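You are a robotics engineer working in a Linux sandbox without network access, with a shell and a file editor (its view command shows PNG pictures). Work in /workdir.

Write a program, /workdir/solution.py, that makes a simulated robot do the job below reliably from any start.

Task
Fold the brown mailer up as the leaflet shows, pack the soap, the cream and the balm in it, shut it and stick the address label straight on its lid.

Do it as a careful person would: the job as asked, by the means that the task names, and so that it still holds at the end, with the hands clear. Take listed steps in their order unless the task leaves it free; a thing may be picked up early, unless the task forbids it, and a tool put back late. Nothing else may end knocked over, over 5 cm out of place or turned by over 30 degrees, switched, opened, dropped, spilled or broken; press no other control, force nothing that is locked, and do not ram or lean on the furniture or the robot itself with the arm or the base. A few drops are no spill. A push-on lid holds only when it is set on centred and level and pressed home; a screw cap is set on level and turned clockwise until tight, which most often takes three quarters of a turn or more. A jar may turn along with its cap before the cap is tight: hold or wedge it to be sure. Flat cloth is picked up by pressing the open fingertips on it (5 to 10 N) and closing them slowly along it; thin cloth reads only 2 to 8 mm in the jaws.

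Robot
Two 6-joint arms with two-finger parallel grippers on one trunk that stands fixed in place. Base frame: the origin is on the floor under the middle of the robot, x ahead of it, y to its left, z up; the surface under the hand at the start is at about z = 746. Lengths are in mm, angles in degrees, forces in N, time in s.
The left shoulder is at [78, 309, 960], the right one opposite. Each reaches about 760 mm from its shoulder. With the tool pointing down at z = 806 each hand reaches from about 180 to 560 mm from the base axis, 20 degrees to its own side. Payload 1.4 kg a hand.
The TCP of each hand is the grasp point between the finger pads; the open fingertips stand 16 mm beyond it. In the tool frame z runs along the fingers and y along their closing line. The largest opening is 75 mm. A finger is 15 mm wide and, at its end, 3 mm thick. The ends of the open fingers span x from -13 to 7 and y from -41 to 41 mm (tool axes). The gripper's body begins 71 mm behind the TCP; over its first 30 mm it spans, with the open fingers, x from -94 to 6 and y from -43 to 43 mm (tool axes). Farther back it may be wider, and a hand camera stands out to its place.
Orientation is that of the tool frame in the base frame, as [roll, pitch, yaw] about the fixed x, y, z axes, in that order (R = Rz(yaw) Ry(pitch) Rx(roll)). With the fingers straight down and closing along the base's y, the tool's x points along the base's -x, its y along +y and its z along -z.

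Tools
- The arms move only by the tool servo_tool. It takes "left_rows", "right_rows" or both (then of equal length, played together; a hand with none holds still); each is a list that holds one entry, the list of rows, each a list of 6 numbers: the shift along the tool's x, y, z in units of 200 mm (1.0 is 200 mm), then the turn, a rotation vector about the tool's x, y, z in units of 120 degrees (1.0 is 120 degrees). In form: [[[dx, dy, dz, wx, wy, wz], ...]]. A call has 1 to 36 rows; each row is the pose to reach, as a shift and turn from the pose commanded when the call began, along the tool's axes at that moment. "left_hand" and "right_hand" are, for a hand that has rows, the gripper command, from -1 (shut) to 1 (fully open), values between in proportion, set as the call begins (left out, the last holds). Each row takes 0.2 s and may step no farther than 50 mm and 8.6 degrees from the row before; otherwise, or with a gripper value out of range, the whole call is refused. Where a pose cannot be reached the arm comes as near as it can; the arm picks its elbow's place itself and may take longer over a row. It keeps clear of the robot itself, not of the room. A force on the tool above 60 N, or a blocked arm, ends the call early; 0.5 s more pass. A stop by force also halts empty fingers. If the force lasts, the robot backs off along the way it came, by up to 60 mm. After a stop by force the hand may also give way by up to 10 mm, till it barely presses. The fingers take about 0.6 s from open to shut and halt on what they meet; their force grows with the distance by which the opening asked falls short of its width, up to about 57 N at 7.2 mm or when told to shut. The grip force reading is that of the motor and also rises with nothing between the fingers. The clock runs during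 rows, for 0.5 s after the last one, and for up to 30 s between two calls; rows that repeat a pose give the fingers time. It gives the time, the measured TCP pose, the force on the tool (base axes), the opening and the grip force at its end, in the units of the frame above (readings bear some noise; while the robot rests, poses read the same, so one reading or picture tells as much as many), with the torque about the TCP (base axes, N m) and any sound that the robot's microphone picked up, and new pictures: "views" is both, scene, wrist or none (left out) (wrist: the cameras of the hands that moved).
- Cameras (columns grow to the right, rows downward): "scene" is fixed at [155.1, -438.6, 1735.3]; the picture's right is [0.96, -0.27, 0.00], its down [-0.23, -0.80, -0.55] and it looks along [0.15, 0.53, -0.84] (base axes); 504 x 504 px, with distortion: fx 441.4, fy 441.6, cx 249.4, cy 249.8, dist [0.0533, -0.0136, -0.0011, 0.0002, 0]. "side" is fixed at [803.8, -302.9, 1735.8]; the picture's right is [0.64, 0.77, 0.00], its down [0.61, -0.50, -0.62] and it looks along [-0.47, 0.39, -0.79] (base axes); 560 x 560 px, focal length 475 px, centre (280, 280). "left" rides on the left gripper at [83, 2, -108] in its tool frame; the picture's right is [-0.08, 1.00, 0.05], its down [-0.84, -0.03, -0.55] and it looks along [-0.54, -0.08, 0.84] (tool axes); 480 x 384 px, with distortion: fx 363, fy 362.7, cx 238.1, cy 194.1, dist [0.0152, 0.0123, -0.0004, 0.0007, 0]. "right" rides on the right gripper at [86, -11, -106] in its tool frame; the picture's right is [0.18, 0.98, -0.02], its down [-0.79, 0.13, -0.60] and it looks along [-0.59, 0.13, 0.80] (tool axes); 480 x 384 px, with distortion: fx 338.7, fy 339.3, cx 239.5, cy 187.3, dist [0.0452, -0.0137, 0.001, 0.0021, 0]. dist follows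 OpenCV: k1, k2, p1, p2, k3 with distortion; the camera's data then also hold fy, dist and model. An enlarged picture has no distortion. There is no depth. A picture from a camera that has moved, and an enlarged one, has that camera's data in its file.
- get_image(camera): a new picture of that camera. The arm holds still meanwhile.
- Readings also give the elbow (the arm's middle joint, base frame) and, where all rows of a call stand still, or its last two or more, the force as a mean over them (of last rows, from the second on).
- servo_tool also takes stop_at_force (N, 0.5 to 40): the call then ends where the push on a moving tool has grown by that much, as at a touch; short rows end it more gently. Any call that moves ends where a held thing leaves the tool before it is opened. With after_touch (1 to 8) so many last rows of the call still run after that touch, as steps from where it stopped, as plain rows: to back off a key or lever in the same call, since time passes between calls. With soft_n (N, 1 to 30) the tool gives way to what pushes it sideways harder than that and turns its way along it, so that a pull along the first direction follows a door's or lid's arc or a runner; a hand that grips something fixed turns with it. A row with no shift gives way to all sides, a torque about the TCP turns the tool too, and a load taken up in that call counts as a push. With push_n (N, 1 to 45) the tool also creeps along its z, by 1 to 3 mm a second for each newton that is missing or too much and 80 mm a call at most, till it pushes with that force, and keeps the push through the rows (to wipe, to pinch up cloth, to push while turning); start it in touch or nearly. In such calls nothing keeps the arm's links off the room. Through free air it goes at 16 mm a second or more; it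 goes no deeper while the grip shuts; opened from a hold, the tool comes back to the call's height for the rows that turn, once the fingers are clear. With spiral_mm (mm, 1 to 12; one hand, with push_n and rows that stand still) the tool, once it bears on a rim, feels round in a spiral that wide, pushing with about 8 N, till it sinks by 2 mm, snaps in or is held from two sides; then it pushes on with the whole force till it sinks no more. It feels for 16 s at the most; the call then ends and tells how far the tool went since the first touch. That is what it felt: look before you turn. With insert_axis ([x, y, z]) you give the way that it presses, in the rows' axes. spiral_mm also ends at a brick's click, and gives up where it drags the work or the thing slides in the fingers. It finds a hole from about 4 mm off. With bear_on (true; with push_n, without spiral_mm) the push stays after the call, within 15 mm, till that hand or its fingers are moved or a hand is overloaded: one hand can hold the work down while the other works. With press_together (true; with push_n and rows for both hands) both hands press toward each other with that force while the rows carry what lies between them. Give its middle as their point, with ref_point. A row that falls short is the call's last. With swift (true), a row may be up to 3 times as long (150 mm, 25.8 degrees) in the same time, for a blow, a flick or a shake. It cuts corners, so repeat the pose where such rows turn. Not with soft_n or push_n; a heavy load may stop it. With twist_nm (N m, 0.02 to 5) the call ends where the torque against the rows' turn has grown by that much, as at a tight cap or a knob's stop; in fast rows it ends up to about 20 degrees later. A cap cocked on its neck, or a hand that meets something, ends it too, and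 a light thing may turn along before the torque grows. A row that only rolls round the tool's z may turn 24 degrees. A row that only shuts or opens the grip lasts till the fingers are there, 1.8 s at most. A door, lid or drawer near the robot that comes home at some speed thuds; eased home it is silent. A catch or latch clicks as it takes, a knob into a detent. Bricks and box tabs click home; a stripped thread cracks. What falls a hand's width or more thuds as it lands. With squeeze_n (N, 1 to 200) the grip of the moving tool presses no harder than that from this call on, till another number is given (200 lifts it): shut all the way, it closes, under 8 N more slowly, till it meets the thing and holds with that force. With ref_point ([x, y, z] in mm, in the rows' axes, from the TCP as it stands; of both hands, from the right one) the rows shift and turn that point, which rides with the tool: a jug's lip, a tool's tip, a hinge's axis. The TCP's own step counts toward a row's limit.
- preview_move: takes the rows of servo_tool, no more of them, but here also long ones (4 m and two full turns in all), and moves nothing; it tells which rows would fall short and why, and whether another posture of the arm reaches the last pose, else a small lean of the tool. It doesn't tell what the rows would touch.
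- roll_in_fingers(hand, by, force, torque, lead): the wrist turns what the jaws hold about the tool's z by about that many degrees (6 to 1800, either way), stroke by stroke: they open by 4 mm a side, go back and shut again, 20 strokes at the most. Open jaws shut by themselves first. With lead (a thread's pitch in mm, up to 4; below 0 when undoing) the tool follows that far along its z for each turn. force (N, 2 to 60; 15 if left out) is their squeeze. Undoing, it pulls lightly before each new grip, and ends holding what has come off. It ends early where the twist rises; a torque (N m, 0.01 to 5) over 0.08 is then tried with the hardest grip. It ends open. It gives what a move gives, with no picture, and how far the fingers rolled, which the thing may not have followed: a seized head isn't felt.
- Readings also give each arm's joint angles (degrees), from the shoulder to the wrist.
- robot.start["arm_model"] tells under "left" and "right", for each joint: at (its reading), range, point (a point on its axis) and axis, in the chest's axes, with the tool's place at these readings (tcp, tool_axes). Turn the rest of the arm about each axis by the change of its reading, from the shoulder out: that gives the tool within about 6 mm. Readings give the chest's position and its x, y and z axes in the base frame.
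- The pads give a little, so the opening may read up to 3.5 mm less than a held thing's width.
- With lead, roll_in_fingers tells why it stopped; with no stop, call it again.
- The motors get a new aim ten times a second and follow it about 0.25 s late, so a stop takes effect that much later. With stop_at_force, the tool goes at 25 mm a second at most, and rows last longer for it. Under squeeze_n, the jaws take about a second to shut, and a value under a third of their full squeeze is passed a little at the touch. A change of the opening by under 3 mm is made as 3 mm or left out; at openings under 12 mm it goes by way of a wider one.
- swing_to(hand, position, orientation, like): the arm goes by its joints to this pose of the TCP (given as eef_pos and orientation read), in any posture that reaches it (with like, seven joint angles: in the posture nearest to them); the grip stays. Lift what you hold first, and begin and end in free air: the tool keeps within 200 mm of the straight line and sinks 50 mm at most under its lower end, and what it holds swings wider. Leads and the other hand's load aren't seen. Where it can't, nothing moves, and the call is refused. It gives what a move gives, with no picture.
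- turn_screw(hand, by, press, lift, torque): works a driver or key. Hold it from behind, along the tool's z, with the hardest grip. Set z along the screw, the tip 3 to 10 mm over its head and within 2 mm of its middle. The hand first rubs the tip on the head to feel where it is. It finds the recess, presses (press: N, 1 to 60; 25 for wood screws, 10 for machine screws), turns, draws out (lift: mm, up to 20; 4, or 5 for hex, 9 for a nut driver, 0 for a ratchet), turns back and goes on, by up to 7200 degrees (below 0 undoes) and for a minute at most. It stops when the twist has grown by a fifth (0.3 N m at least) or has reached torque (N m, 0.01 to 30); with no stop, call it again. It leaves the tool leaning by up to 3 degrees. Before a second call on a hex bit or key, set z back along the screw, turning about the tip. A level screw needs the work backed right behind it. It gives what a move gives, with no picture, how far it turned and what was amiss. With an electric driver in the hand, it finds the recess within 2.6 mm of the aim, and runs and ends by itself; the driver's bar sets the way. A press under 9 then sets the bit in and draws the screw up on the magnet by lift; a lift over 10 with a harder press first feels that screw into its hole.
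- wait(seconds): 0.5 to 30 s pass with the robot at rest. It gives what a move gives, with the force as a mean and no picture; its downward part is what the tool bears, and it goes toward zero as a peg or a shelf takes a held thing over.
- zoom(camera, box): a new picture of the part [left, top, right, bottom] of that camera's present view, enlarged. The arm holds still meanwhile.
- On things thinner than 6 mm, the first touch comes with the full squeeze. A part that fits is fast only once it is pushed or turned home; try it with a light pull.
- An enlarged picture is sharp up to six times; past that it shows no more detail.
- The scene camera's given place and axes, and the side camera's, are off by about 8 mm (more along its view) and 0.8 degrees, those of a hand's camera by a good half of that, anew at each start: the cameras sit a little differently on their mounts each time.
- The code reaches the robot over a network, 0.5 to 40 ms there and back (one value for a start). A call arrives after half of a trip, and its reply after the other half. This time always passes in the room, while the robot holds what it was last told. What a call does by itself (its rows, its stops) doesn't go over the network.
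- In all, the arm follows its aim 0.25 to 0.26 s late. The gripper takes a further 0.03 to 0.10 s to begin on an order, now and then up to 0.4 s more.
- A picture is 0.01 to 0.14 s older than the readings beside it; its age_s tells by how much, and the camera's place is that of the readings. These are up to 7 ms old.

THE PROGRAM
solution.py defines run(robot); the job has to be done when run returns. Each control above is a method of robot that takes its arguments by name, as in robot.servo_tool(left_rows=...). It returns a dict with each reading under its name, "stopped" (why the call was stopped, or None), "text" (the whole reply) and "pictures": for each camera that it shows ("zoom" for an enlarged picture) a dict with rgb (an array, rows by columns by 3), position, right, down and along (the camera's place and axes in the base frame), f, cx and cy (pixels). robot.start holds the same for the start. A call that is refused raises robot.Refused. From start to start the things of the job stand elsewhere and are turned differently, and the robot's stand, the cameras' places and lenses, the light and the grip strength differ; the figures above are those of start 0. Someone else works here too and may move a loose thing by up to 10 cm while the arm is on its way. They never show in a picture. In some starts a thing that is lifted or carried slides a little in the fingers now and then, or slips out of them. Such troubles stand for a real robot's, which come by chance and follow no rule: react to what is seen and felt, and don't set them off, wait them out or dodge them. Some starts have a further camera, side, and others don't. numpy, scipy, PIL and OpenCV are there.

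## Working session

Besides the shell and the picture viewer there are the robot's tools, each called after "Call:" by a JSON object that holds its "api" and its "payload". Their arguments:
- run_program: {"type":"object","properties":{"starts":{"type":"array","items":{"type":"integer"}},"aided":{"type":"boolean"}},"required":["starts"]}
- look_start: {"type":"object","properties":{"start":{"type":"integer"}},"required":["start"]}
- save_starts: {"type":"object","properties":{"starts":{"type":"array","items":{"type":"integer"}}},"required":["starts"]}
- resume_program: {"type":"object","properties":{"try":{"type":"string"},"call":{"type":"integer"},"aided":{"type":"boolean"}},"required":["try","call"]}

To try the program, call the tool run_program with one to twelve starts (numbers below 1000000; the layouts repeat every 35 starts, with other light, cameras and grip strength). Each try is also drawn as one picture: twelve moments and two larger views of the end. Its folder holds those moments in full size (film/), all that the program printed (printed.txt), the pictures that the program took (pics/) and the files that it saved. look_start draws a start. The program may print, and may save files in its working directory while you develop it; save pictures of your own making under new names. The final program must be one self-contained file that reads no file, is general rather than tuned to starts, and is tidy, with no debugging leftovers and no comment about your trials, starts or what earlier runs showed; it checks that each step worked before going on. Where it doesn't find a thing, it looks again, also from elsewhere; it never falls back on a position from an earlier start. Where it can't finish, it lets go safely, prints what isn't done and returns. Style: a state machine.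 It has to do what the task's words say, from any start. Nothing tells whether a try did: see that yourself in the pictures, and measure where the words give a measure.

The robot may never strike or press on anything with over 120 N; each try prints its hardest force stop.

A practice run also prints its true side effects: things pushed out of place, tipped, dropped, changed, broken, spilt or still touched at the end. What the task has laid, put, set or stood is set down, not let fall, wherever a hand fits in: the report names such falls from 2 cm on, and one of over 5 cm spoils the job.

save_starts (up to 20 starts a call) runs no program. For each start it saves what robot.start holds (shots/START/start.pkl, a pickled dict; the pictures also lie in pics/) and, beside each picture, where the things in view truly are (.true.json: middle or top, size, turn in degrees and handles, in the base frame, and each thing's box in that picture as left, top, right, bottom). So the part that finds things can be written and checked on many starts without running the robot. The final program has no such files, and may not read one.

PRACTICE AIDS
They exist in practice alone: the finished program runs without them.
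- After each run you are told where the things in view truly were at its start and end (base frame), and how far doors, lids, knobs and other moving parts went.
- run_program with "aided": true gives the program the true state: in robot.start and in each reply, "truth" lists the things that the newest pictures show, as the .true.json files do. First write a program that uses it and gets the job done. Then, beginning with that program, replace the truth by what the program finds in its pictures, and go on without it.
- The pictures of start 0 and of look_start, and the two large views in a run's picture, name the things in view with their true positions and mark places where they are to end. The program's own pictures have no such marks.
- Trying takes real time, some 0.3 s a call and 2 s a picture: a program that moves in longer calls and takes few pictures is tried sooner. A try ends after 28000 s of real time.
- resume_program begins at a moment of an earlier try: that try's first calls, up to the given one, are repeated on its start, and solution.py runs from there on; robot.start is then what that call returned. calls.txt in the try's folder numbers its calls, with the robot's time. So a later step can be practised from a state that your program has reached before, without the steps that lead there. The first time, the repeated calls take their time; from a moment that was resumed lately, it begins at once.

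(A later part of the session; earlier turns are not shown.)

```bash
cd /workdir
python3 - <<'E'
import glob,re,pickle,numpy as np,sys
sys.path.insert(0,'src')
R={'cream':[],'balm':[]}
for d in sorted(glob.glob('runs/089_*')+glob.glob('runs/093_*')+glob.glob('runs/098_*')):
    try: L=pickle.load(open(d+'/log.pkl','rb'))
    except Exception: continue
    by={e['n']:e for e in L}; size={}
    for e in L:
        for t in e['reply'].get('truth') or []:
            if t['name'] in R and t['name'] not in size: size[t['name']]=sorted(t['size'][:2])
    last={}
    for l in open(d+'/notes.txt'):
        m=re.search(r'found (cream|balm) .*\[\s*(\S+)\s+(\S+?)\s*\]$',l)
        if m: last[m[1]]=(float(m[2]),float(m[3]))
        m=re.match(r'\[(\d+) .*\] gripped (cream|balm)',l)
        if m and m[2] in size:
            n=m[2]; o=by[int(m[1])-1]['reply']['left_grip_width']; b=by[int(m[1])]['reply']
            R[n].append((*size[n],*last[n],o-(size[n][0]+last[n][0]+18),b['left_grip_width'],b['left_grip_force']))
np.set_printoptions(precision=2,suppress=True,linewidth=200)
for n,r in R.items():
    r=np.array(r); print(n,len(r),'werr %.2f+-%.2f lerr %.2f+-%.2f open err %.2f+-%.2f'%(r[:,2].mean(),r[:,2].std(),r[:,3].mean(),r[:,3].std(),r[:,4].mean(),r[:,4].std())); print(np.sort(r[:,3])); print(np.sort(r[:,4]))
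    vl=r[:,1]+r[:,3]; vw=r[:,0]+r[:,2]; f=r[:,5]
    ok=f>vl/{'cream':3.26,'balm':3.2}[n]-{'cream':1.6,'balm':1.4}[n]
    for cols,name in (([vl],'vl'),([vl,r[:,6]],'vl,F'),([vl,vw,r[:,6]],'vl,vw,F'),([r[:,1],r[:,6]],'true l,F')):
        A=np.c_[np.ones(len(r)),np.array(cols).T][ok]; c=np.linalg.lstsq(A,f[ok],rcond=None)[0]; print('  ',name,ok.sum(),np.round(c,3).tolist(),'sd %.2f'%(A@c-f[ok]).std())
    print('  ratio true', (r[:,0]/r[:,1]).mean(), 'w/vl', (r[:,0]/vl).mean())
E
grep -n "CARTONS *=" -A3 src/*.py | cut -c1-200
```

```text
cream 30 werr -0.94+-0.53 lerr -1.16+-0.82 open err 0.05+-0.29
[-2.6 -2.2 -2.2 -2.1 -2.  -1.9 -1.8 -1.8 -1.8 -1.7 -1.6 -1.6 -1.5 -1.5 -1.5 -1.1 -1.1 -1.  -1.  -0.9 -0.7 -0.7 -0.5 -0.5 -0.5 -0.4 -0.   0.2  0.3  0.8]
[-0.5 -0.5 -0.5 -0.3 -0.2 -0.2 -0.2 -0.2 -0.2 -0.2 -0.1 -0.1  0.   0.   0.   0.1  0.2  0.2  0.2  0.3  0.3  0.3  0.3  0.3  0.3  0.4  0.4  0.4  0.4  0.5]
   vl 28 [1.277, 0.29] sd 0.30
   vl,F 28 [0.683, 0.293, 0.065] sd 0.29
   vl,vw,F 28 [0.093, 0.221, 0.253, 0.105] sd 0.27
   true l,F 28 [-0.418, 0.304, -0.005] sd 0.29
  ratio true 0.3064480317596286 w/vl 0.31019576833138623
balm 30 werr 0.58+-0.54 lerr 0.31+-0.61 open err 0.01+-0.31
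[-0.7 -0.7 -0.6 -0.5 -0.2 -0.1 -0.1  0.   0.1  0.1  0.1  0.1  0.2  0.2  0.2  0.3  0.3  0.3  0.3  0.4  0.4  0.6  0.7  0.8  0.8  0.8  0.9  1.1  1.4  2.2]
[-0.6 -0.6 -0.5 -0.5 -0.4 -0.3 -0.2 -0.1 -0.1 -0.1 -0.1 -0.1 -0.1  0.   0.1  0.1  0.1  0.1  0.1  0.1  0.2  0.2  0.2  0.3  0.3  0.3  0.3  0.4  0.5  0.6]
   vl 22 [-0.788, 0.319] sd 0.28
   vl,F 22 [-0.974, 0.324, -0.036] sd 0.27
   vl,vw,F 22 [-0.97, 0.307, 0.053, -0.035] sd 0.27
   true l,F 22 [-1.483, 0.333, -0.039] sd 0.28
  ratio true 0.31335776984164415 w/vl 0.31199599831094565
src/g_sight.py:8:CARTONS = {"cream": vec(97, 30), "balm": vec(70, 22), "soap": vec(82, 48)}
src/g_sight.py-9-LABEL = vec(57, 38, 0)
src/g_sight.py-10-CORNERS = np.array([(x, y, z) for x in (1, -1) for y in (1, -1) for z in (1, -1)], float)
src/g_sight.py-11-
```

```bash
cd /workdir
grep -n "def grip(hand" -A16 runs/096_start117/solution.py | sed -n 4,14p | cut -c1-250; cat src/f_moves.py
```

```text
3376-        w+=.3*(DEV['nm']=='cream'); off={'cream':.6,'balm':.3}[DEV['nm']]; note(DEV['nm'],'w %.1f'%w)
3377-        low=shifted(arm.goal,-4*EZ); home=arm.goal
3378-        for g in (14.6,19.0,16.3,17.4,15.4,13.5,18.2,12.6):
3379-            job.rig.play({hand:[home]*2},{hand:w+g},squeeze_n=200)
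3380-            job.shove(hand,[low]*4,[-k*EZ for k in (2,8,14,14)],30)
3381-            a=arm.opening-w; job.rig.play({hand:[low]*7},{hand:0},{hand:[-14*EZ]},squeeze_n=4); b=R()+' F%.0f'%arm.force[2]
3382-            job.shove(hand,[low,low,home],[-k*EZ for k in (7,0,0)],30)
3383-            out.append('%.1f:'%a+b+'>'+R())
3384-        note(DEV['nm'],'good',*out)
3385-        plain(hand,w0,3,squeeze_n=200); job.lift_off(hand,50); raise Stop_()
3386-    job.rig.grip=grip
from e_survey import *  # DEV


# ---------------------------------------------------------------- planned moves

class Stop:
    """A place for the fingertips, on a face with this normal, while the mailer has these angles."""

    def __init__(self, point, normal, angles, skip=(), lean=180):
        self.point, self.normal, self.angles, self.skip, self.lean = point, normal, angles, skip, lean

    def poses(self, turns, spot=TIP):
        reach = np.abs(self.normal @ turns) @ vec(6.1, 1.9, 0)
        return poses_at(self.point + reach[:, None] * self.normal, turns, spot)


def fork(rim, way, opening, tilt, lean=0.0, out=0.0, up=0.0, depth=0.0):
    """Tool pose astride an edge, which lies so deep on the outer finger's pad. At tilt 90 the fingers
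    run along the panel; way tells on which side the camera is."""
    r = rot(EX, -tilt) @ rot(EY, lean) @ leaning(0, 0, 180 if way > 0 else 0)
    return rim @ frame(r, vec(0, out, up) - r @ vec(0, way * opening / 2, TIP[2] - depth))


class Mover(Bench):
    """Moves whose hand orientation is chosen by the room there is."""

    def strain(self, hand, poses, angles, opening=0.0, skip=(), mate=True, push=np.zeros(3)):
        """Per pose: 0 with ample room, 1 where the arm just touches something or a joint is at its end."""
        arm, poses = self.arms[hand], np.asarray(poses)
        q = arm.posture(poses)[0]
        cost = np.maximum((18 - arm.chain.margin(q)) / 14, (34 - q[:, 2]) / 22)
        cost = np.maximum(cost, (16 - plate_gap(arm, q, opening, push)) / 13)
        near = np.flatnonzero(cost < 1)
        cost[cost >= 1] += 3
        if not len(near):
            return cost
        centres, radii, _ = body_spheres(arm, poses[near], opening)
        want = np.full(len(radii), 20.0)
        spheres = hand_spheres(opening)
        want[:len(spheres)] = np.clip(0.2 * np.hypot(spheres[:, 0], spheres[:, 2] - TIP[2]), 0, 20)
        free = centres[..., 2].copy()
        low = free - radii < 250
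        lying = [n for n, t in folded(angles).items() if t[2, 2] > 0.999 and t[2, 3] < 1]
        free[low] = np.minimum(free[low], card_distance(centres[low], self.place, angles, lying + list(skip)))
        for place, half in self.boxes():
            free = np.minimum(free, box_distance(centres, place, half) - 4)
        lack = ((want - free + radii) / (want + 2.5)).max(-1)
        if mate:
            theirs = self.arms[other(hand)]
            there, their_radii, _ = body_spheres(theirs, theirs.goal, theirs.opening)
            big, bigger = radii > 3, their_radii > 3
            apart = sphere_gap(centres[:, big], radii[big], there[bigger], their_radii[bigger])
            lack = np.maximum(lack, (40 - apart) / 26)
        cost[near] = np.maximum(cost[near], lack)
        return np.maximum(cost, 0)

    def plan(self, hand, stops, liking=None, opening=0.0, spot=TIP, turns=None, mate=True):
        """One tool pose per stop, with much room and little turning from one to the next."""
        turns = self.place[:3, :3] @ (LEANINGS if turns is None else turns)
        extra = np.zeros(len(turns)) if liking is None else liking(turns)
        trail, total = [], None
        for stop in stops:
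            poses = stop.poses(turns, spot)
            strain = self.strain(hand, poses, stop.angles, opening, stop.skip, mate)
            good = np.flatnonzero((strain < 1.4) & (-turns[:, 2, 2] >= math.cos(math.radians(stop.lean))))
            if not len(good):
                note("no room at", len(trail), strain.min(), self.strain(hand, poses, stop.angles, opening, stop.skip, False).min())  # TRACE
                raise Failure(f"the {hand} hand has no room for its move")
            q = self.arms[hand].posture(poses[good])[0]
            cost, before = 2 * strain[good] ** 2 / (1.5 - strain[good]) + extra[good], None
            if trail:
                turn = turn_between(turns[good], trail[-1][0][:, :3, :3])
                step = turn / 150 + (turn / 50) ** 2 + 1e3 * (turn > 36)
                step += total + 1e3 * (np.abs(q[:, None, 5] - trail[-1][1][:, 5]) > 70)
                before = step.argmin(1)
                cost = cost + step.min(1)
            total = cost
            trail.append((poses[good], q, before, strain[good]))
        if total.min() > 1e3:
            raise Failure(f"the {hand} hand has no room for its move")
        i, path, worst = total.argmin(), [], []
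        for poses, _, before, strain in trail[::-1]:
            path.append(poses[i])
            worst.append(strain[i])  # TRACE
            i = None if before is None else before[i]
        note("plan", hand, [lean_of(inv(self.place) @ p) for p in path[::-1]], np.array(worst[::-1]))  # TRACE
        return path[::-1]

    def choose(self, hand, options, stages, mate=True, skip=()):
        """The option whose poses have most room. Each stage is (pose of an option, angles, opening)."""
        strains = np.array([self.strain(hand, [pose(*o) for _, o in options], angles, opening, skip, mate)
                            for pose, angles, opening in stages])
        worst = strains.max(0)
        best = np.argmin(worst ** 2 + 0.2 * strains.mean(0) + 5 * (worst >= 1) + [cost for cost, _ in options])
        note("choose", hand, options[best][1], strains[:, best])  # TRACE
        if worst[best] >= 0.8: k = stages[strains[:, best].argmax()]; "MOCK" in globals() and draw(self, {hand: k[0](*options[best][1])}, k[1], {hand: k[2]}); note(why(self, hand, k[0](*options[best][1]), k[1], k[2], skip))  # TRACE
        if worst[best] >= 1.3:
            raise Failure(f"the {hand} hand has no room for its move")
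        return options[best][1]

    def lookout(self, hand, points, way, distance):
        """A pose from which the hand's camera sees the points clear of the fingers, from about this way and distance."""
        arm = self.arms[hand]
        eye = arm.eye()
        sight = eye[:3, :3] @ unit(vec(0, -0.2, 1))
        off = np.degrees(np.arccos(np.clip(-(LEANINGS @ sight) @ unit(way), -1, 1)))
        turns, off = LEANINGS[off < 50], off[off < 50]
        scales, middle = (1, 0.8, 1.3), (points.min(0) + points.max(0)) / 2
        poses = np.vstack([poses_at(middle, turns, eye[:3, 3] + k * distance * sight) for k in scales])
        q = arm.posture(poses)[0]
        cost = np.concatenate([(off / 20) ** 2 + 3 * abs(k - 1) for k in scales])
        cost += np.linalg.norm((q - arm.q) * LEVER, axis=1) / 500 + 1e3 * ((arm.chain.margin(q) < 6) | (q[:, 2] < 20))
        eyes, tip = poses @ eye, apply(inv(eye), TIP)
        x, y, z = np.moveaxis((points - eyes[:, None, :3, 3]) @ eyes[:, :3, :3], -1, 0)
        behind_fingers = np.abs(x / z - tip[0] / tip[2]) < 0.05 + 0.75 * (y / z - tip[1] / tip[2])
        cost += 6 * ((np.abs(x) > 0.62 * z) | (np.abs(y) > 0.49 * z) | behind_fingers).mean(1)
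        for part in np.array_split(np.argsort(cost)[:600], 10):
            good = part[(self.room(hand, poses[part], arm.opening).min(-1) > 25) & (cost[part] < 1e3)]
            if len(good):
                return poses[good[0]]
        raise Failure(f"the {hand} hand has no room to look")

    def panel(self, name, angles=None):
        return self.place @ folded(self.angles if angles is None else angles)[name]

    def face(self, panel, point, angles=None):
        """Where a point of a panel lies, and the normal of the panel's inner face."""
        t = self.panel(panel, angles)
        return apply(t, point), t[:3, 2]

    def rim(self, panel, point, heading, angles=None):
        """A frame on a panel's edge: x along the edge, y outward, z off the inner face."""
        return self.panel(panel, angles) @ placed(*point, heading - 90)

    def shape(self, changes):
        return {**self.angles, **changes}

    def hold(self, hand, u, spots, force, shapes=(), opening=0.0, height=THICK):
        """Press the mailer on the table at one of these spots across it, clear of the shapes that it is to take.

        Open fingers keep it from turning.
        """
        arm, outboard = self.arms[hand], abs(spots[0]) > WIDTH
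        if outboard:
            self.angles.update({f"{hand} {part}": 0.0 for part in ("outer", "top", "inner")})
        turns = self.place[:3, :3] @ (STANCES if opening else LEANINGS[LEANINGS[:, 2, 2] < -0.7])
        poses = np.vstack([Stop(apply(self.place, (u, v, height)), EZ, self.angles).poses(turns) for v in spots])
        strain = np.max([self.strain(hand, poses, self.shape(a), opening, (), False, -force * EZ)
                         for a in shapes or [{}]], 0)
        centres, radii, _ = body_spheres(arm, poses, opening)
        across = (radii - SIGN[hand] * apply(inv(self.place), centres)[..., 1]).max(1)
        cost = 3 * strain ** 2 + across / 60 + 2 * (1 + poses[:, 2, 2])
        lead = np.abs(arm.lead(arm.posture(poses)[0], -force * EZ)).max(1)
        if not opening:
            # A single fingertip skids away under a wrist that gives too much.
            cost += (np.maximum(lead - 12, 0) / 4) ** 2
        pose = poses[cost.argmin()]
        note("hold", hand, u, spots[cost.argmin() // len(turns)], force, lean_of(inv(self.place) @ pose), strain[cost.argmin()], "lead", lead[cost.argmin()], "across", across[cost.argmin()])  # TRACE
        if strain[cost.argmin()] >= 0.9: note(why(self, hand, pose, self.shape((shapes or [{}])[-1]), opening)); "MOCK" in globals() and draw(self, {hand: pose}, self.shape((shapes or [{}])[-1]), {hand: opening})  # TRACE
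        if strain[cost.argmin()] >= 1.3:
            raise Failure(f"the {hand} hand has no room to hold the mailer")
        raised = math.tan(math.radians(self.angles["bottom" if u > -DEPTH else "front"])) * abs(u + DEPTH)
        self.release(hand)
        self.go(hand, shifted(pose, (20 + raised) * EZ), opening, [shifted(pose, 0.7 * raised * EZ)], 40)
        self.holds[hand] = "flap" if outboard else "face"
        self.shove(hand, [pose], [-force / 2 * EZ], 20)
        self.rig.press(hand, -force * EZ, 6)

    def slide(self, nook, outward, places, opposite=(-1, -1, 1)):
        """Close two fingertips in on the mailer, at this point and its opposite, and slide it through these places."""
        stages = [self.place]
        for place in places:
            a, n = stages[-1], steps_between(stages[-1], place, 7, 2.0)
            stages += [blend(a, place, (i + 1) / n) for i in range(n)]
        stages = [blend(*stages[:2], k) for k in (0, 0.15, 0.5)] + stages[1:] + stages[-1:] * 2
        paths, pushes, clear, down = {}, {}, {}, 1.7 * (nook[2] == 0)
        for hand, s in SIGN.items():
            turns = np.array([leaning(h, t, 180 - s * k) for t in (0, 8, 16, 24, 32)
                              for h in range(0, 360 if t else 1, 30) for k in (0, 30, 60, 90)])
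            middle, flip = stages[len(stages) // 2][:3, :3], np.maximum(opposite, s)

            def at(place, out=0.0):
                point = apply(place, (nook + out * (outward + 30 * EZ)) * flip)
                return Stop(point, EZ, self.angles).poses(place[:3, :3] @ middle.T @ turns)

            checks = [at(p) for p in stages[::4]] + [at(stages[0], 1), at(stages[-1], 1)]
            strain = np.max([self.strain(hand, poses, self.angles, 0, PANELS if i else (), False)
                             for i, poses in enumerate(checks)], 0)
            best = np.argmin(3 * strain ** 2 + 8 * turns[:, 2, 2] + turns[:, 0, 0] / 2)
            note("slide", hand, lean_of(turns[best]), strain[best])  # TRACE
            if strain[best] >= 1.3:
                raise Failure(f"the {hand} hand has no room to slide the mailer")
            path = paths[hand] = [at(p)[best] for p in stages]
            drags = [unit(b[:3, 3] - a[:3, 3] + 3 * EZ) * vec(1, 1, 0) for a, b in zip(path, path[1:])]
            pushes[hand] = np.array([down * (drag - EZ) - (0.5 if down else 2.5) * p[:3, :3] @ unit(flip * outward)
                                     for drag, p in zip(drags, stages)])
            clear[hand] = [shifted(path[i], stages[i][:3, :3] @ (flip * outward)) for i in (0, -1)]
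            self.go(hand, shifted(clear[hand][0], 20 * EZ), 0, clear[hand][:1], 40)
        self.rig.play({h: clear[h][:1] + through(clear[h][0], paths[h][:1], 25) for h in HANDS}, None,
                      {h: np.linspace(-down * EZ, pushes[h][0] + down / 4 * EZ, 5) for h in HANDS})
        count, extra = len(stages) - 1, {hand: np.zeros(3) for hand in HANDS}
        for rows in np.array_split(np.arange(count - 1), math.ceil(count / 4)) + [[count - 1]]:
            self.rig.play({h: [paths[h][i + 1] for i in rows] for h in HANDS}, None, {h: pushes[h][rows] + extra[h] for h in HANDS})
            extra = {h: np.clip(extra[h] + 0.5 * self.arms[h].lag() * vec(1, 1, 0), -3, 3) for h in HANDS}
            for h in paths: st(self, "slide %s" % extra[h], h)  # TRACE
        self.place = stages[-1]
        self.rig.play({h: [shifted(blend(paths[h][-1], clear[h][1], k), 30 * k * k * EZ) for k in (0, 0.3, 0.6, 1)] for h in HANDS})

    def lift_off(self, hand, height=25):
        self.rig.press(hand, np.zeros(3), 2)
        self.rig.line(hand, [shifted(self.arms[hand].goal, height * EZ)], 60)

    def release(self, hand):
        """End this hand's hold on the mailer, if it has one."""
        hold = self.holds.pop(hand, None)
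        if hold in ("face", "flap"):
            self.lift_off(hand, 14)
        elif hold == "corner":
            self.rig.press(hand, np.zeros(3), 2)
            self.rig.grip(hand, 75)
            self.rig.line(hand, [backed(self.arms[hand].goal, 65)], 60)
        elif hold:
            self.rig.press(hand, np.zeros(3), 1)
            self.rig.grip(hand, 30, 2)
            self.rig.line(hand, [shifted(self.arms[hand].goal, (HEIGHT + 16 - self.arms[hand].tip[2]) * EZ)])

    def shove(self, hand, poses, pushes, speed=60, grip=None):
        """Go through the poses while the fingertips exert the push that belongs to each."""
        arm = self.arms[hand]
        if DEV.get("step") and len(poses) > 2: return [(self.shove(hand, [p], [f], speed, grip), st(self, "step", hand, DEV["step"](arm))) for p, f in zip(poses, pushes)]  # TRACE
        path, forces = [arm.goal], [arm.push]
        for pose, push in zip(poses, pushes):
            leg = through(path[-1], [pose], speed)
            path += leg
            forces += list(np.linspace(forces[-1], push, len(leg) + 1)[1:])
        self.rig.play({hand: path[1:]}, None if grip is None else {hand: grip}, {hand: forces[1:]})

    def guide(self, hand, poses, pushes, speed=40, extra=np.zeros(3)):
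        """Shove through the poses one by one, and add to the pushes what it takes to keep up."""
        for pose, push in zip(poses, pushes):
            self.shove(hand, [pose], [push + extra], speed)
            extra = np.clip(extra + 0.6 * self.arms[hand].lag(), -2.5, 2.5)
            st(self, "guide %s" % extra, hand)  # TRACE
        return extra
```

```bash
cd /workdir && python3 - <<'E'
import sys; sys.path.insert(0,'tools')
from ed import *
sub('j_pack','''SQUEEZE = {"cream": 2.5, "balm": 2.5, "soap": 7}
''','')
sub('j_pack','''        width = 2 * carton.half[1]
        opening = min(width + 18, 75)
''','''        # The slim cartons show their length better than their width.
        width = 2 * (carton.half[1] if name == "soap" else 0.311 * carton.half[0])
        opening = min(width + 17.3, 75)
''')
sub('j_pack','''            self.rig.grip(hand, 0, 9, squeeze_n=SQUEEZE[name])
''','''            self.rig.grip(hand, 0, 9, squeeze_n=7) if name == "soap" else self.ease_shut(hand)
''')
sub('j_pack','''    def check_carton(self, name):''','''    def ease_shut(self, hand):
        """Jaws that have met resistance go on more softly, so the tips drag on the board as they begin to shut."""
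        pose = self.arms[hand].goal
        low = shifted(pose, -4 * EZ)
        self.shove(hand, [low] * 4, [-k * EZ for k in (2, 10, 18, 18)])
        self.rig.play({hand: [low] * 6}, {hand: 0}, {hand: [-18 * EZ]}, squeeze_n=4)
        st(self, "stalled", hand)  # TRACE
        self.shove(hand, [low] * 2 + [pose] * 6, [-k * EZ for k in [8] + [0] * 7])

    def check_carton(self, name):''')
E
cat src/k_lid.py; tools/nn 098_start221 'CHECKPOINT face' 75 170 | grep -v "plan \|guide\|wing gripped\|CHECK.*wing"
```

```text
from j_pack import *  # DEV


# ---------------------------------------------------------------- the lid

SPRING = 0.64
# The opening of the fingers that keep the tuck curled on its way into the box.
GAP = 45
# Angles of the tuck as it is curled, with the fingers' opening; then of the tuck and the lid as they swing.
CURL = ((52, 62), (64, 62), (77, 62), (88, 58), (97, 52), (104, GAP), (106, GAP))
SWING = ((104, -8), (104, 0), (104, 8), (104, 16), (105, 24), (107, 32), (109, 40), (111, 48), (112, 55), (112, 62), (111, 68))


class Closer(Packer):

    def on_wing(self, hand, lean, angle, along=66, out=26):
        s = SIGN[hand]
        rim = self.rim(hand + " wing", (LID_AT + along, s * (WING_AT + out)), 0, self.shape({hand + " wing": angle}))
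        return fork(rim, s, THICK, 90, -s * lean)

    def take_wing(self, hand, pose):
        self.go(hand, backed(pose, 50), 32, [pose])
        self.rig.grip(hand, 0)
        st(self, "wing gripped", hand)  # TRACE
        if not 1 < self.arms[hand].opening < 5:
            raise Failure("the wing is not in the fingers")

    def free_wing(self, hand):
        self.rig.grip(hand, 26, 2)
        self.rig.line(hand, [backed(self.arms[hand].goal, 50)])
        st(self, "wing free", hand)  # TRACE

    def turn_wing(self, hand):
        """Grip the wing and turn it, so that its crease gives and the lid's does not."""
        wing = hand + " wing"
        now = self.angles[wing]
        lean, end = self.choose(
            hand, [(abs(b - 45) / 100 + (150 - e) / 50, (b, e)) for b in range(35, 61, 5) for e in range(90, 151, 5)],
            [(lambda b, e, k=k: self.on_wing(hand, b, now + k * (e - now)), self.angles, 30 if k < 1 else THICK)
             for k in (0, 0.6, 1)], skip=[wing])
        rest = SPRING * (end - 11)
        self.take_wing(hand, self.on_wing(hand, lean, now))
        self.rig.line(hand, [self.on_wing(hand, lean, a) for a in np.linspace(now, end, 22)])
        st(self, "wing turned", hand)  # TRACE
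        self.rig.call("wait", seconds=3)
        self.rig.line(hand, [self.on_wing(hand, lean, a) for a in np.linspace(end, rest, 10)])
        self.free_wing(hand)
        self.angles[wing] = rest - 6

    def pinch_wing(self, hand, end=162):
        """One finger pushes the wing on round and pinches it toward the other, which backs the lid."""
        s, opening, inward = SIGN[hand], 38, 30
        crease = self.rim("lid", (LID_AT + 58, s * WING_AT), s * 90)

        def at(lean, out, opening=opening):
            return fork(crease, s, opening, 90, s * lean, out, -2 * (opening > 30))

        lean, = self.choose(hand, [(abs(b - 28) / 60, (b,)) for b in range(12, 37, 4)],
                            [(lambda b, k=k: at(b, k), self.angles, opening) for k in (45, -inward)], skip=[hand + " wing"])
        self.go(hand, at(lean, 50), opening, [at(lean, 18)])
        steps = (0, -15, -inward)
        self.guide(hand, [at(lean, k) for k in steps], [2.2 * crease[:3, :3] @ unit(vec(0, -opening, k)) for k in steps])
        narrow = inward * math.tan(math.radians(180 - end)) + THICK
        self.shove(hand, [at(lean, -inward, narrow)] * 3, [-3 * crease[:3, 1]] * 3, 40, narrow)
        st(self, "wing pinched", hand)  # TRACE
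        self.rig.call("wait", seconds=4)
        self.shove(hand, [at(lean, -inward), at(lean, 30)], [np.zeros(3)] * 2, 70, opening)
        st(self, "wing free", hand)  # TRACE
        self.angles[hand + " wing"] = 88

    def break_tuck(self, hand):
        """Grip the tuck and turn it square, so that its crease gives and the lid's does not."""
        s = SIGN[hand]

        def at(lean, v, angle):
            rim = self.rim("tuck", (TUCK_AT + 30, s * v), 0, self.shape({"tuck": angle, "lid": min(self.angles["lid"], 22 - 0.4 * angle)}))
            return fork(rim, s, THICK, 90, -s * lean)

        now = self.angles["tuck"]
        *pick, end = self.choose(
            hand, [(abs(b - 50) / 200 + (100 - e) / 40, (b, v, e))
                   for b in range(20, 76, 5) for v in (15, 35, 55) for e in range(70, 101, 5)],
            [(lambda b, v, e, k=k: at(b, v, now + k * (e - now)), self.angles, 26 if k < 1 else THICK) for k in (0, 0.6, 1)],
            skip=["tuck"])
        rest = SPRING * (end - 11)
        self.go(hand, backed(at(*pick, now), 60), 30, [at(*pick, now)])
        self.rig.grip(hand, 0)
        st(self, "tuck gripped", hand)  # TRACE
        if not 1 < self.arms[hand].opening < 5:
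            raise Failure("the tuck is not in the fingers")
        self.rig.line(hand, [at(*pick, a) for a in np.linspace(now, end, 14)], 50)
        st(self, "tuck turned", hand)  # TRACE
        self.rig.call("wait", seconds=3)
        self.rig.line(hand, [at(*pick, a) for a in np.linspace(end, rest, 7)], 50)
        self.rig.grip(hand, 26, 2)
        self.rig.line(hand, [backed(at(*pick, rest), 60)])
        st(self, "tuck free", hand)  # TRACE
        self.angles["tuck"] = rest

    def tucked_in(self):
        return self.angles["lid"] > 66 and self.angles["tuck"] > 70

    def hold_lid(self, hand):
        """Grip the folded wing below the tuck's way, and turn it well in so that it will clear the side wall."""
        wing = hand + " wing"

        def at(lean, away=0.0):
            return backed(self.on_wing(hand, lean, self.angles[wing], 44, 37), away)

        stages = [(lambda b, k=k: at(b, k), self.shape({"tuck": 114}), 26) for k in (0, 50)]
        lean, = self.choose(hand, [(b / 200, (b,)) for b in range(54, 87, 2)], stages, skip=[wing])
        self.take_wing(hand, at(lean))
        self.angles[wing] = max(self.angles[wing], 96)
        self.rig.line(hand, [at(lean)])

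    def brace(self, hand):
        """Set a fingertip against the foot of the back wall, as a stop for the light box. Gives its way out."""
        self.park(hand)
        clear, touch = self.plan(hand, [self.behind("back", (DEPTH + up, SIGN[hand] * v), {}, off)
                                        for up, v, off in ((28, 30, 12), (9, 0, 0))])
        self.go(hand, clear, 0, [touch], 40)
        return clear

    def plant(self, hand, shift):
        """Move the fingertip that stops the box, and press it on the table so that it no longer gives way."""
        pose = self.arms[hand].goal
        low = Stop(apply(pose, TIP) * vec(1, 1, 0) + shift, EZ, self.angles).poses(pose[None, :3, :3])[0]
        self.shove(hand, [shifted(pose, shift), low, low, low], [-force * EZ for force in (0, 2, 8, 15)], 25)
        self.holds[hand] = "face"
        st(self, "planted", hand)  # TRACE

    def raise_lid(self, hand):
        """Push a lid that hangs half shut back from within."""
        stops = []
        for i, angle in enumerate(np.linspace(self.angles["lid"], -34, 7)):
            shape = self.shape({"lid": angle})
            point, normal = self.face("tuck", (TUCK_AT + 22, SIGN[hand] * 64, THICK + 8 * (i == 0)), shape)
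            stops.append(Stop(point, normal, shape, ["tuck"] if i else ()))
        outside = Stop(stops[0].point + 50 * SIGN[hand] * self.place[:3, 1], stops[0].normal, self.angles)
        clear, *poses = self.plan(hand, [outside] + stops)
        self.go(hand, clear, 0, poses[:1])
        self.shove(hand, poses[1:], [-0.35 * i * self.panel("lid", s.angles)[:3, 2] for i, s in enumerate(stops[1:], 1)], 35)
        st(self, "lid raised", hand)  # TRACE
        self.rig.call("wait", seconds=5)
        self.rig.line(hand, poses[1:-1][::-1] + [shifted(poses[1], (clear - poses[0])[:3, 3])], 60)
        self.angles["lid"] = -8

    def corner(self, lid):
        return self.rim("lid", (TUCK_AT, 0), 0, self.shape({"lid": lid}))

    def astride(self, hand, lean, tuck, lid, opening, off=0.0):
        """Tool pose with one fingertip on the lid and the other on the tuck."""
        tilt = np.clip(92 + lid, 90, 112)
        along = min(47, (opening * math.sin(math.radians(tilt)) - 2) / math.sin(math.radians(tuck)))
        tip = polar(along, tuck) + polar(MID + off, tuck - 90) + (0, MID) + polar(opening, -tilt)
        tip += polar(6.2 * math.sin(math.radians(lean)), 90 - tilt)
        return fork(self.corner(lid), SIGN[hand], opening, tilt, -SIGN[hand] * lean, *tip)

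    def on_lid(self, hand, lean, lid, tilt, opening):
        """Tool pose with one fingertip on the lid near its front edge."""
        up, out = polar(6.2 * math.sin(math.radians(lean)), tilt)
        return fork(self.corner(lid), SIGN[hand], opening, tilt, -SIGN[hand] * lean, out - 29, up)

    def shut_lid(self, hand):
        """Two fingertips take the corner between lid and tuck, which curls the tuck in, and swing it into the box.

        The other hand holds the lid back until the tuck is curled, and then stops the box from sliding away.
        The tuck is bent no more than it must be: its spring against the front wall keeps the lid down.
        """
        mate, arm = other(hand), self.arms[hand]
        bent, ajar, tucked = self.angles["tuck"], self.angles["lid"], self.tucked_in()
        # What is added to the push and to the pose, in the axes of the lid.
        extra, offset = np.zeros(3), np.zeros(3)

        def swing(pose, tuck, lid, on_tuck, opening):
            self.angles.update(tuck=tuck, lid=lid)
            axes = self.panel("lid")[:3, :3]
            crease = np.interp(lid, (0, 24, 40, 55, 70), (90, 330, 320, 220, 150))
            on_face = (crease - on_tuck * (44 + 108 * math.cos(math.radians(tuck)))) / 80 * (lid > ajar)
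            pose, push = shifted(pose, axes @ offset), on_tuck * self.panel("tuck")[:3, 2] + axes @ (on_face * EZ + extra)
            self.shove(hand, [pose] * 2, [push] * 2, 40, opening)
            lag = (apply(pose, TIP) - arm.tip) @ axes
            note(f"swing {tuck:.0f} {lid:.0f} extra {extra} lag {lag} nudge {offset[0]:.1f} w {arm.opening}", tr())  # TRACE
            extra[:] = np.clip(extra * (1, 1, 0.8) + 0.1 * lag, -3, 3)

        def curl(tuck, lid, opening=GAP):
            swing(self.astride(hand, lean, tuck, lid, opening), tuck, lid, min(0.05 * tuck - 1, 3.9), opening)

        def check_curl(tuck, lid):
            """Go deeper or less deep over the corner until the tuck is seen to have about this angle."""
            for _ in range(4):
                seen = self.glance(hand, {"tuck": tuck, "lid": lid})
                miss = 0 if seen is None or seen.margins["tuck"] < 5 else seen.angles["tuck"] - tuck
                if -3 < miss < 6 or miss < -18:
                    break
                offset[0] += np.clip(0.8 * miss, -6, 6)
                curl(tuck, lid)
            if miss < -7:
                raise Failure("the tuck has not curled")

        first, last = (bent, ajar, CURL[0][1], 14), (*SWING[-1], GAP)
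        lean, = self.choose(hand, [(b / 150, (b,)) for b in range(0, 56, 5)],
                            [(lambda b, k=k: self.astride(hand, b, *k), self.shape({"tuck": k[0], "lid": k[1]}), k[2])
                             for k in (last if tucked else first, last)], False, ["tuck", "lid", "front"])
        if tucked:
            clear = self.brace(mate)
            self.go(hand, shifted(self.on_lid(hand, lean, ajar, 144, GAP), 15 * EZ), GAP)
        else:
            self.hold_lid(mate)
            self.go(hand, self.astride(hand, lean, *first), first[2])
            self.holds[hand] = "corner"
            for tuck, opening in CURL:
                curl(max(tuck, bent + 4), ajar, opening)
            self.free_wing(mate)
            self.place = (self.glance(hand, {"tuck": 102, "lid": ajar + 4}) or self).place
            clear = self.brace(mate)
            for tuck, lid in (step for step in SWING if step[1] > ajar + 4):
                curl(tuck, lid)
                if lid == 32:
                    before, self.place = self.place, (self.glance(hand, {"tuck": tuck, "lid": lid - 4}) or self).place
                    self.plant(mate, gap(before, self.place)[0] * before[:3, 0])
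                elif lid == 48:
                    check_curl(tuck, lid)
        for lid, tilt, on_tuck, opening in ((70, 127, 2.5, GAP), (73, 144, 0, GAP), (79, 160, 0, GAP), (86, 168, 0, 62)):
            extra *= 0.4
            if lid > ajar:
                swing(self.on_lid(hand, lean, lid, tilt, opening), 100, lid, on_tuck, opening)
        for lid, force in ((91, 6), (93, 12)):
            self.shove(hand, [self.on_lid(hand, lean, lid, 172, 66)] * 2, [-force * EZ] * 2, 40, 66)
            st(self, "pressed", hand); note(self.rig.heard, tr("lid", "tuck flap"))  # TRACE
        self.angles.update({"lid": 90, "tuck": 90, "left wing": 91, "right wing": 91})
        self.holds.pop(hand, None)
        self.release(mate)
        self.rig.line(mate, [clear])
        self.rig.call("wait", seconds=15)
        self.lift_off(hand, 70)
        st(self, "off", hand); note(tr("lid", "tuck flap"))  # TRACE
360 == face 
363 took r at [-14. -94.6 41.7] err [-1.6 0.3 -0.7] F [0.4 0.2 0.2] w 8.8 box[364, -26, 752] yaw41
369 look [1.1 1.5 0.3] 85%/3 1s
369 == wing left box[389, -31, 752] yaw2
372 wing turned l at [31.5 84.5 132.8] err [-0.3 0.1 1.1] F [-2.2 2.9 2.4] w 2.0 Llid wing=94 box[389, -32, 752] yaw2
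376 wing free l at [6.9 122.9 166.2] err [0.8 -1.8 2.1] F [2.3 -1.2 -0.3] w 26.0 Llid wing=53
380 look [1.1 -0.1 -0.5] 83%/3 Lwing 51(36) 1s
385 wing pinched l at [54.3 54.1 127.] err [2.2 -2.6 3.5] F [-1. 2. 0.5] w 11.2 Llid wing=164 box[392, -34, 752] yaw0
387 wing free l at [41.7 118.3 124.4] err [0.3 1.6 1.] F [-0.5 -1.3 0.4] w 38.2 Llid wing=96
391 look [2.1 -2.2 -1.4] 84%/3 Lwing 95(63) 2s
391 == wing right back=90
393 took l at [-12.1 95.4 41.5] err [0.3 0.4 -1.] F [0.7 -0.1 0.2] w 8.8 
404 look [1.6 0.8 -0.1] 86%/3 1s
407 wing turned r at [28.7 -85.3 131.] err [0.6 -0.9 0.4] F [-2.1 -4.1 0.1] w 2.0 Rlid wing=95
411 wing free r at [0.3 -124.4 164.3] err [-0.8 0.3 2.4] F [0.9 0.9 -2.8] w 26.0 Rlid wing=53
415 look [-0.2 0.3 -0.2] 86%/3 Rwing 52(21) 1s
415 q[17 28 109 16 33 -53] margin 31 plate 200 table 92 mate 107 tuck 1 boxes [40, 161, 188, 72, 53, 409]
420 wing pinched r at [50.2 -54.3 125.7] err [1. 2.4 2.4] F [-0.7 -0.8 -0.3] w 11.5 Rlid wing=166 box[388, 19, 752] yaw0
422 wing free r at [39.6 -116.3 123.3] err [1. 0.4 0.5] F [-3.5 1.7 0.3] w 38.2 Rlid wing=96
426 look [1.7 2.6 0.7] 82%/3 Rwing 94(16) 1s
426 == tuck 
428 tuck gripped r at [49.4 -55.5 203.5] err [-0.7 -0.5 -0.2] F [0.2 -0.9 0.4] w 2.0 tuck flap=-2
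429 tuck turned r at [48.3 -56.3 183.] err [-0.7 -1.3 2.8] F [-1.3 -3.3 5.3] w 2.0 lid=-6 tuck flap=82
433 tuck free r at [-1.2 -101.1 219.1] err [0.3 -0.2 1.3] F [1.9 1.4 0.4] w 26.0 tuck flap=45
442 look [-0.3 2.4 0.3] 80%/3 tuck 44(61) 2s
442 == lid box[387, 21, 752] yaw0 lid=1
443 q[45 7 137 -11 130 35] margin 38 plate 34 table 95 mate 359 tuck -7 boxes [33, 505, 312, 351, 331, 254]
443 FAILURE the left hand has no room for its move ['state_lid', 'shut_lid', 'hold_lid', 'choose']
449 == lid 
453 look [-1.1 -0.4 0.1] 86%/3 2s
453 q[45 7 139 -13 129 33] margin 36 plate 34 table 92 mate 360 tuck -3 boxes [33, 507, 312, 352, 332, 253]
458 swing 52 1 extra [0. 0. 0.] lag [-3.3 0.3 3.3] nudge 0.0 w 62.5 box[387, 22, 752] yaw0 tuck flap=51
459 swing 64 1 extra [-0.3 0. 0.3] lag [-11.5 0.6 8.2] nudge 0.0 w 62.2 
460 swing 77 1 extra [-1.5 0.1 1.1] lag [-20.4 -0.6 12.9] nudge 0.0 w 62.2 
461 swing 88 1 extra [-3. 0. 2.2] lag [-24.6 -2.8 18.3] nudge 0.0 w 58.0 
462 swing 97 1 extra [-3. -0.2 3.] lag [-30.6 -2.5 19.4] nudge 0.0 w 51.5 
463 swing 104 1 extra [-3. -0.5 3.] lag [-31.8 -4.4 19.8] nudge 0.0 w 44.2 
464 swing 106 1 extra [-3. -0.9 3.] lag [-32.1 -5.3 21.2] nudge 0.0 w 44.2 
466 wing free l at [-23.7 80.5 133.4] err [-2.1 2. -2.4] F [0.1 0.3 0.] w 26.0 box[388, 22, 752] yaw-1 lid=21 tuck flap=35
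469 look [0.8 0.5 -0.8] 82%/3 lid 22(47) tuck 33(4) 2s
469 glance True lid=21 tuck flap=35
473 swing 104 8 extra [-3. -1.5 3.] lag [26.8 14.3 -17.3] nudge 0.0 w 44.5 box[370, 16, 752] yaw-4 lid=39
474 swing 104 16 extra [-0.3 -0. 0.7] lag [14.1 8.8 -9.8] nudge 0.0 w 44.5 box[358, 19, 752] yaw-3 lid=32
475 swing 105 24 extra [1.1 0.8 -0.4] lag [5.5 2.2 -4.2] nudge 0.0 w 44.5 box[350, 23, 752] yaw0
476 swing 107 32 extra [1.6 1.1 -0.8] lag [1.1 -0. 5.8] nudge 0.0 w 44.5 lid=34
479 look [-7. 0.9 -0.5] 15%/3 UNSOUND lid 26(99) tuck 109(99) WRONG lid 26/34 WRONG tuck 109/36 OFF [30.6 -0.7 -0.8] 0s
479 glance False lid=34 tuck flap=36
480 planted l at [61.3 1.8 -4.1] err [-2.8 1.8 -5.9] F [4.3 0. 12.1] w 0.0 box[349, 23, 752] yaw0
481 swing 109 40 extra [1.7 1.1 -0.] lag [-0.4 -2.6 8.9] nudge 0.0 w 44.2 lid=43
482 swing 111 48 extra [1.7 0.8 0.9] lag [-0.5 -4.1 6.9] nudge 0.0 w 44.5 box[348, 23, 752] yaw0 lid=56
485 look [-7.9 1.1 0.6] 14%/3 UNSOUND lid 49(99) tuck 109(99) WRONG lid 49/56 WRONG tuck 109/36 OFF [31.7 -0.7 0.3] 0s
485 glance False lid=56 tuck flap=36
486 swing 112 55 extra [1.7 0.4 1.4] lag [-1.6 -3.9 2.5] nudge 0.0 w 44.5 lid=72
487 swing 112 62 extra [1.5 -0. 1.3] lag [-0.2 -3.1 1.7] nudge 0.0 w 44.5 lid=84
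488 swing 111 68 extra [1.5 -0.3 1.3] lag [-0.7 -3.1 10.3] nudge 0.0 w 44.5 lid=87
489 swing 100 70 extra [0.6 -0.3 0.8] lag [5.4 -2.2 13.5] nudge 0.0 w 44.5 lid=80
490 swing 100 73 extra [0.4 -0.2 0.8] lag [-3.2 -0.8 -4.6] nudge 0.0 w 44.5 lid=86
491 swing 100 79 extra [0. -0.1 0.1] lag [-2.8 0.7 -3.7] nudge 0.0 w 44.5 
492 swing 100 86 extra [-0.1 -0. -0.1] lag [3.5 -7.8 9.5] nudge 0.0 w 62.5 
493 pressed r at [-46.1 12.6 81.] err [9.6 12.6 16.5] F [0.7 -1.3 9.5] w 66.2 
493 lid=87 tuck flap=35
494 pressed r at [-43.5 15.6 79.8] err [12.2 15.6 19.2] F [0.5 -0.2 14.4] w 66.0 tuck flap=31
494 lid=87 tuck flap=31
500 off r at [-58.5 2. 132.3] err [-2.8 2. 1.6] F [0.3 -0.7 -0.7] w 66.5 front=91 lid=60 tuck flap=36
500 lid=60 tuck flap=36
505 lost 0.22
```

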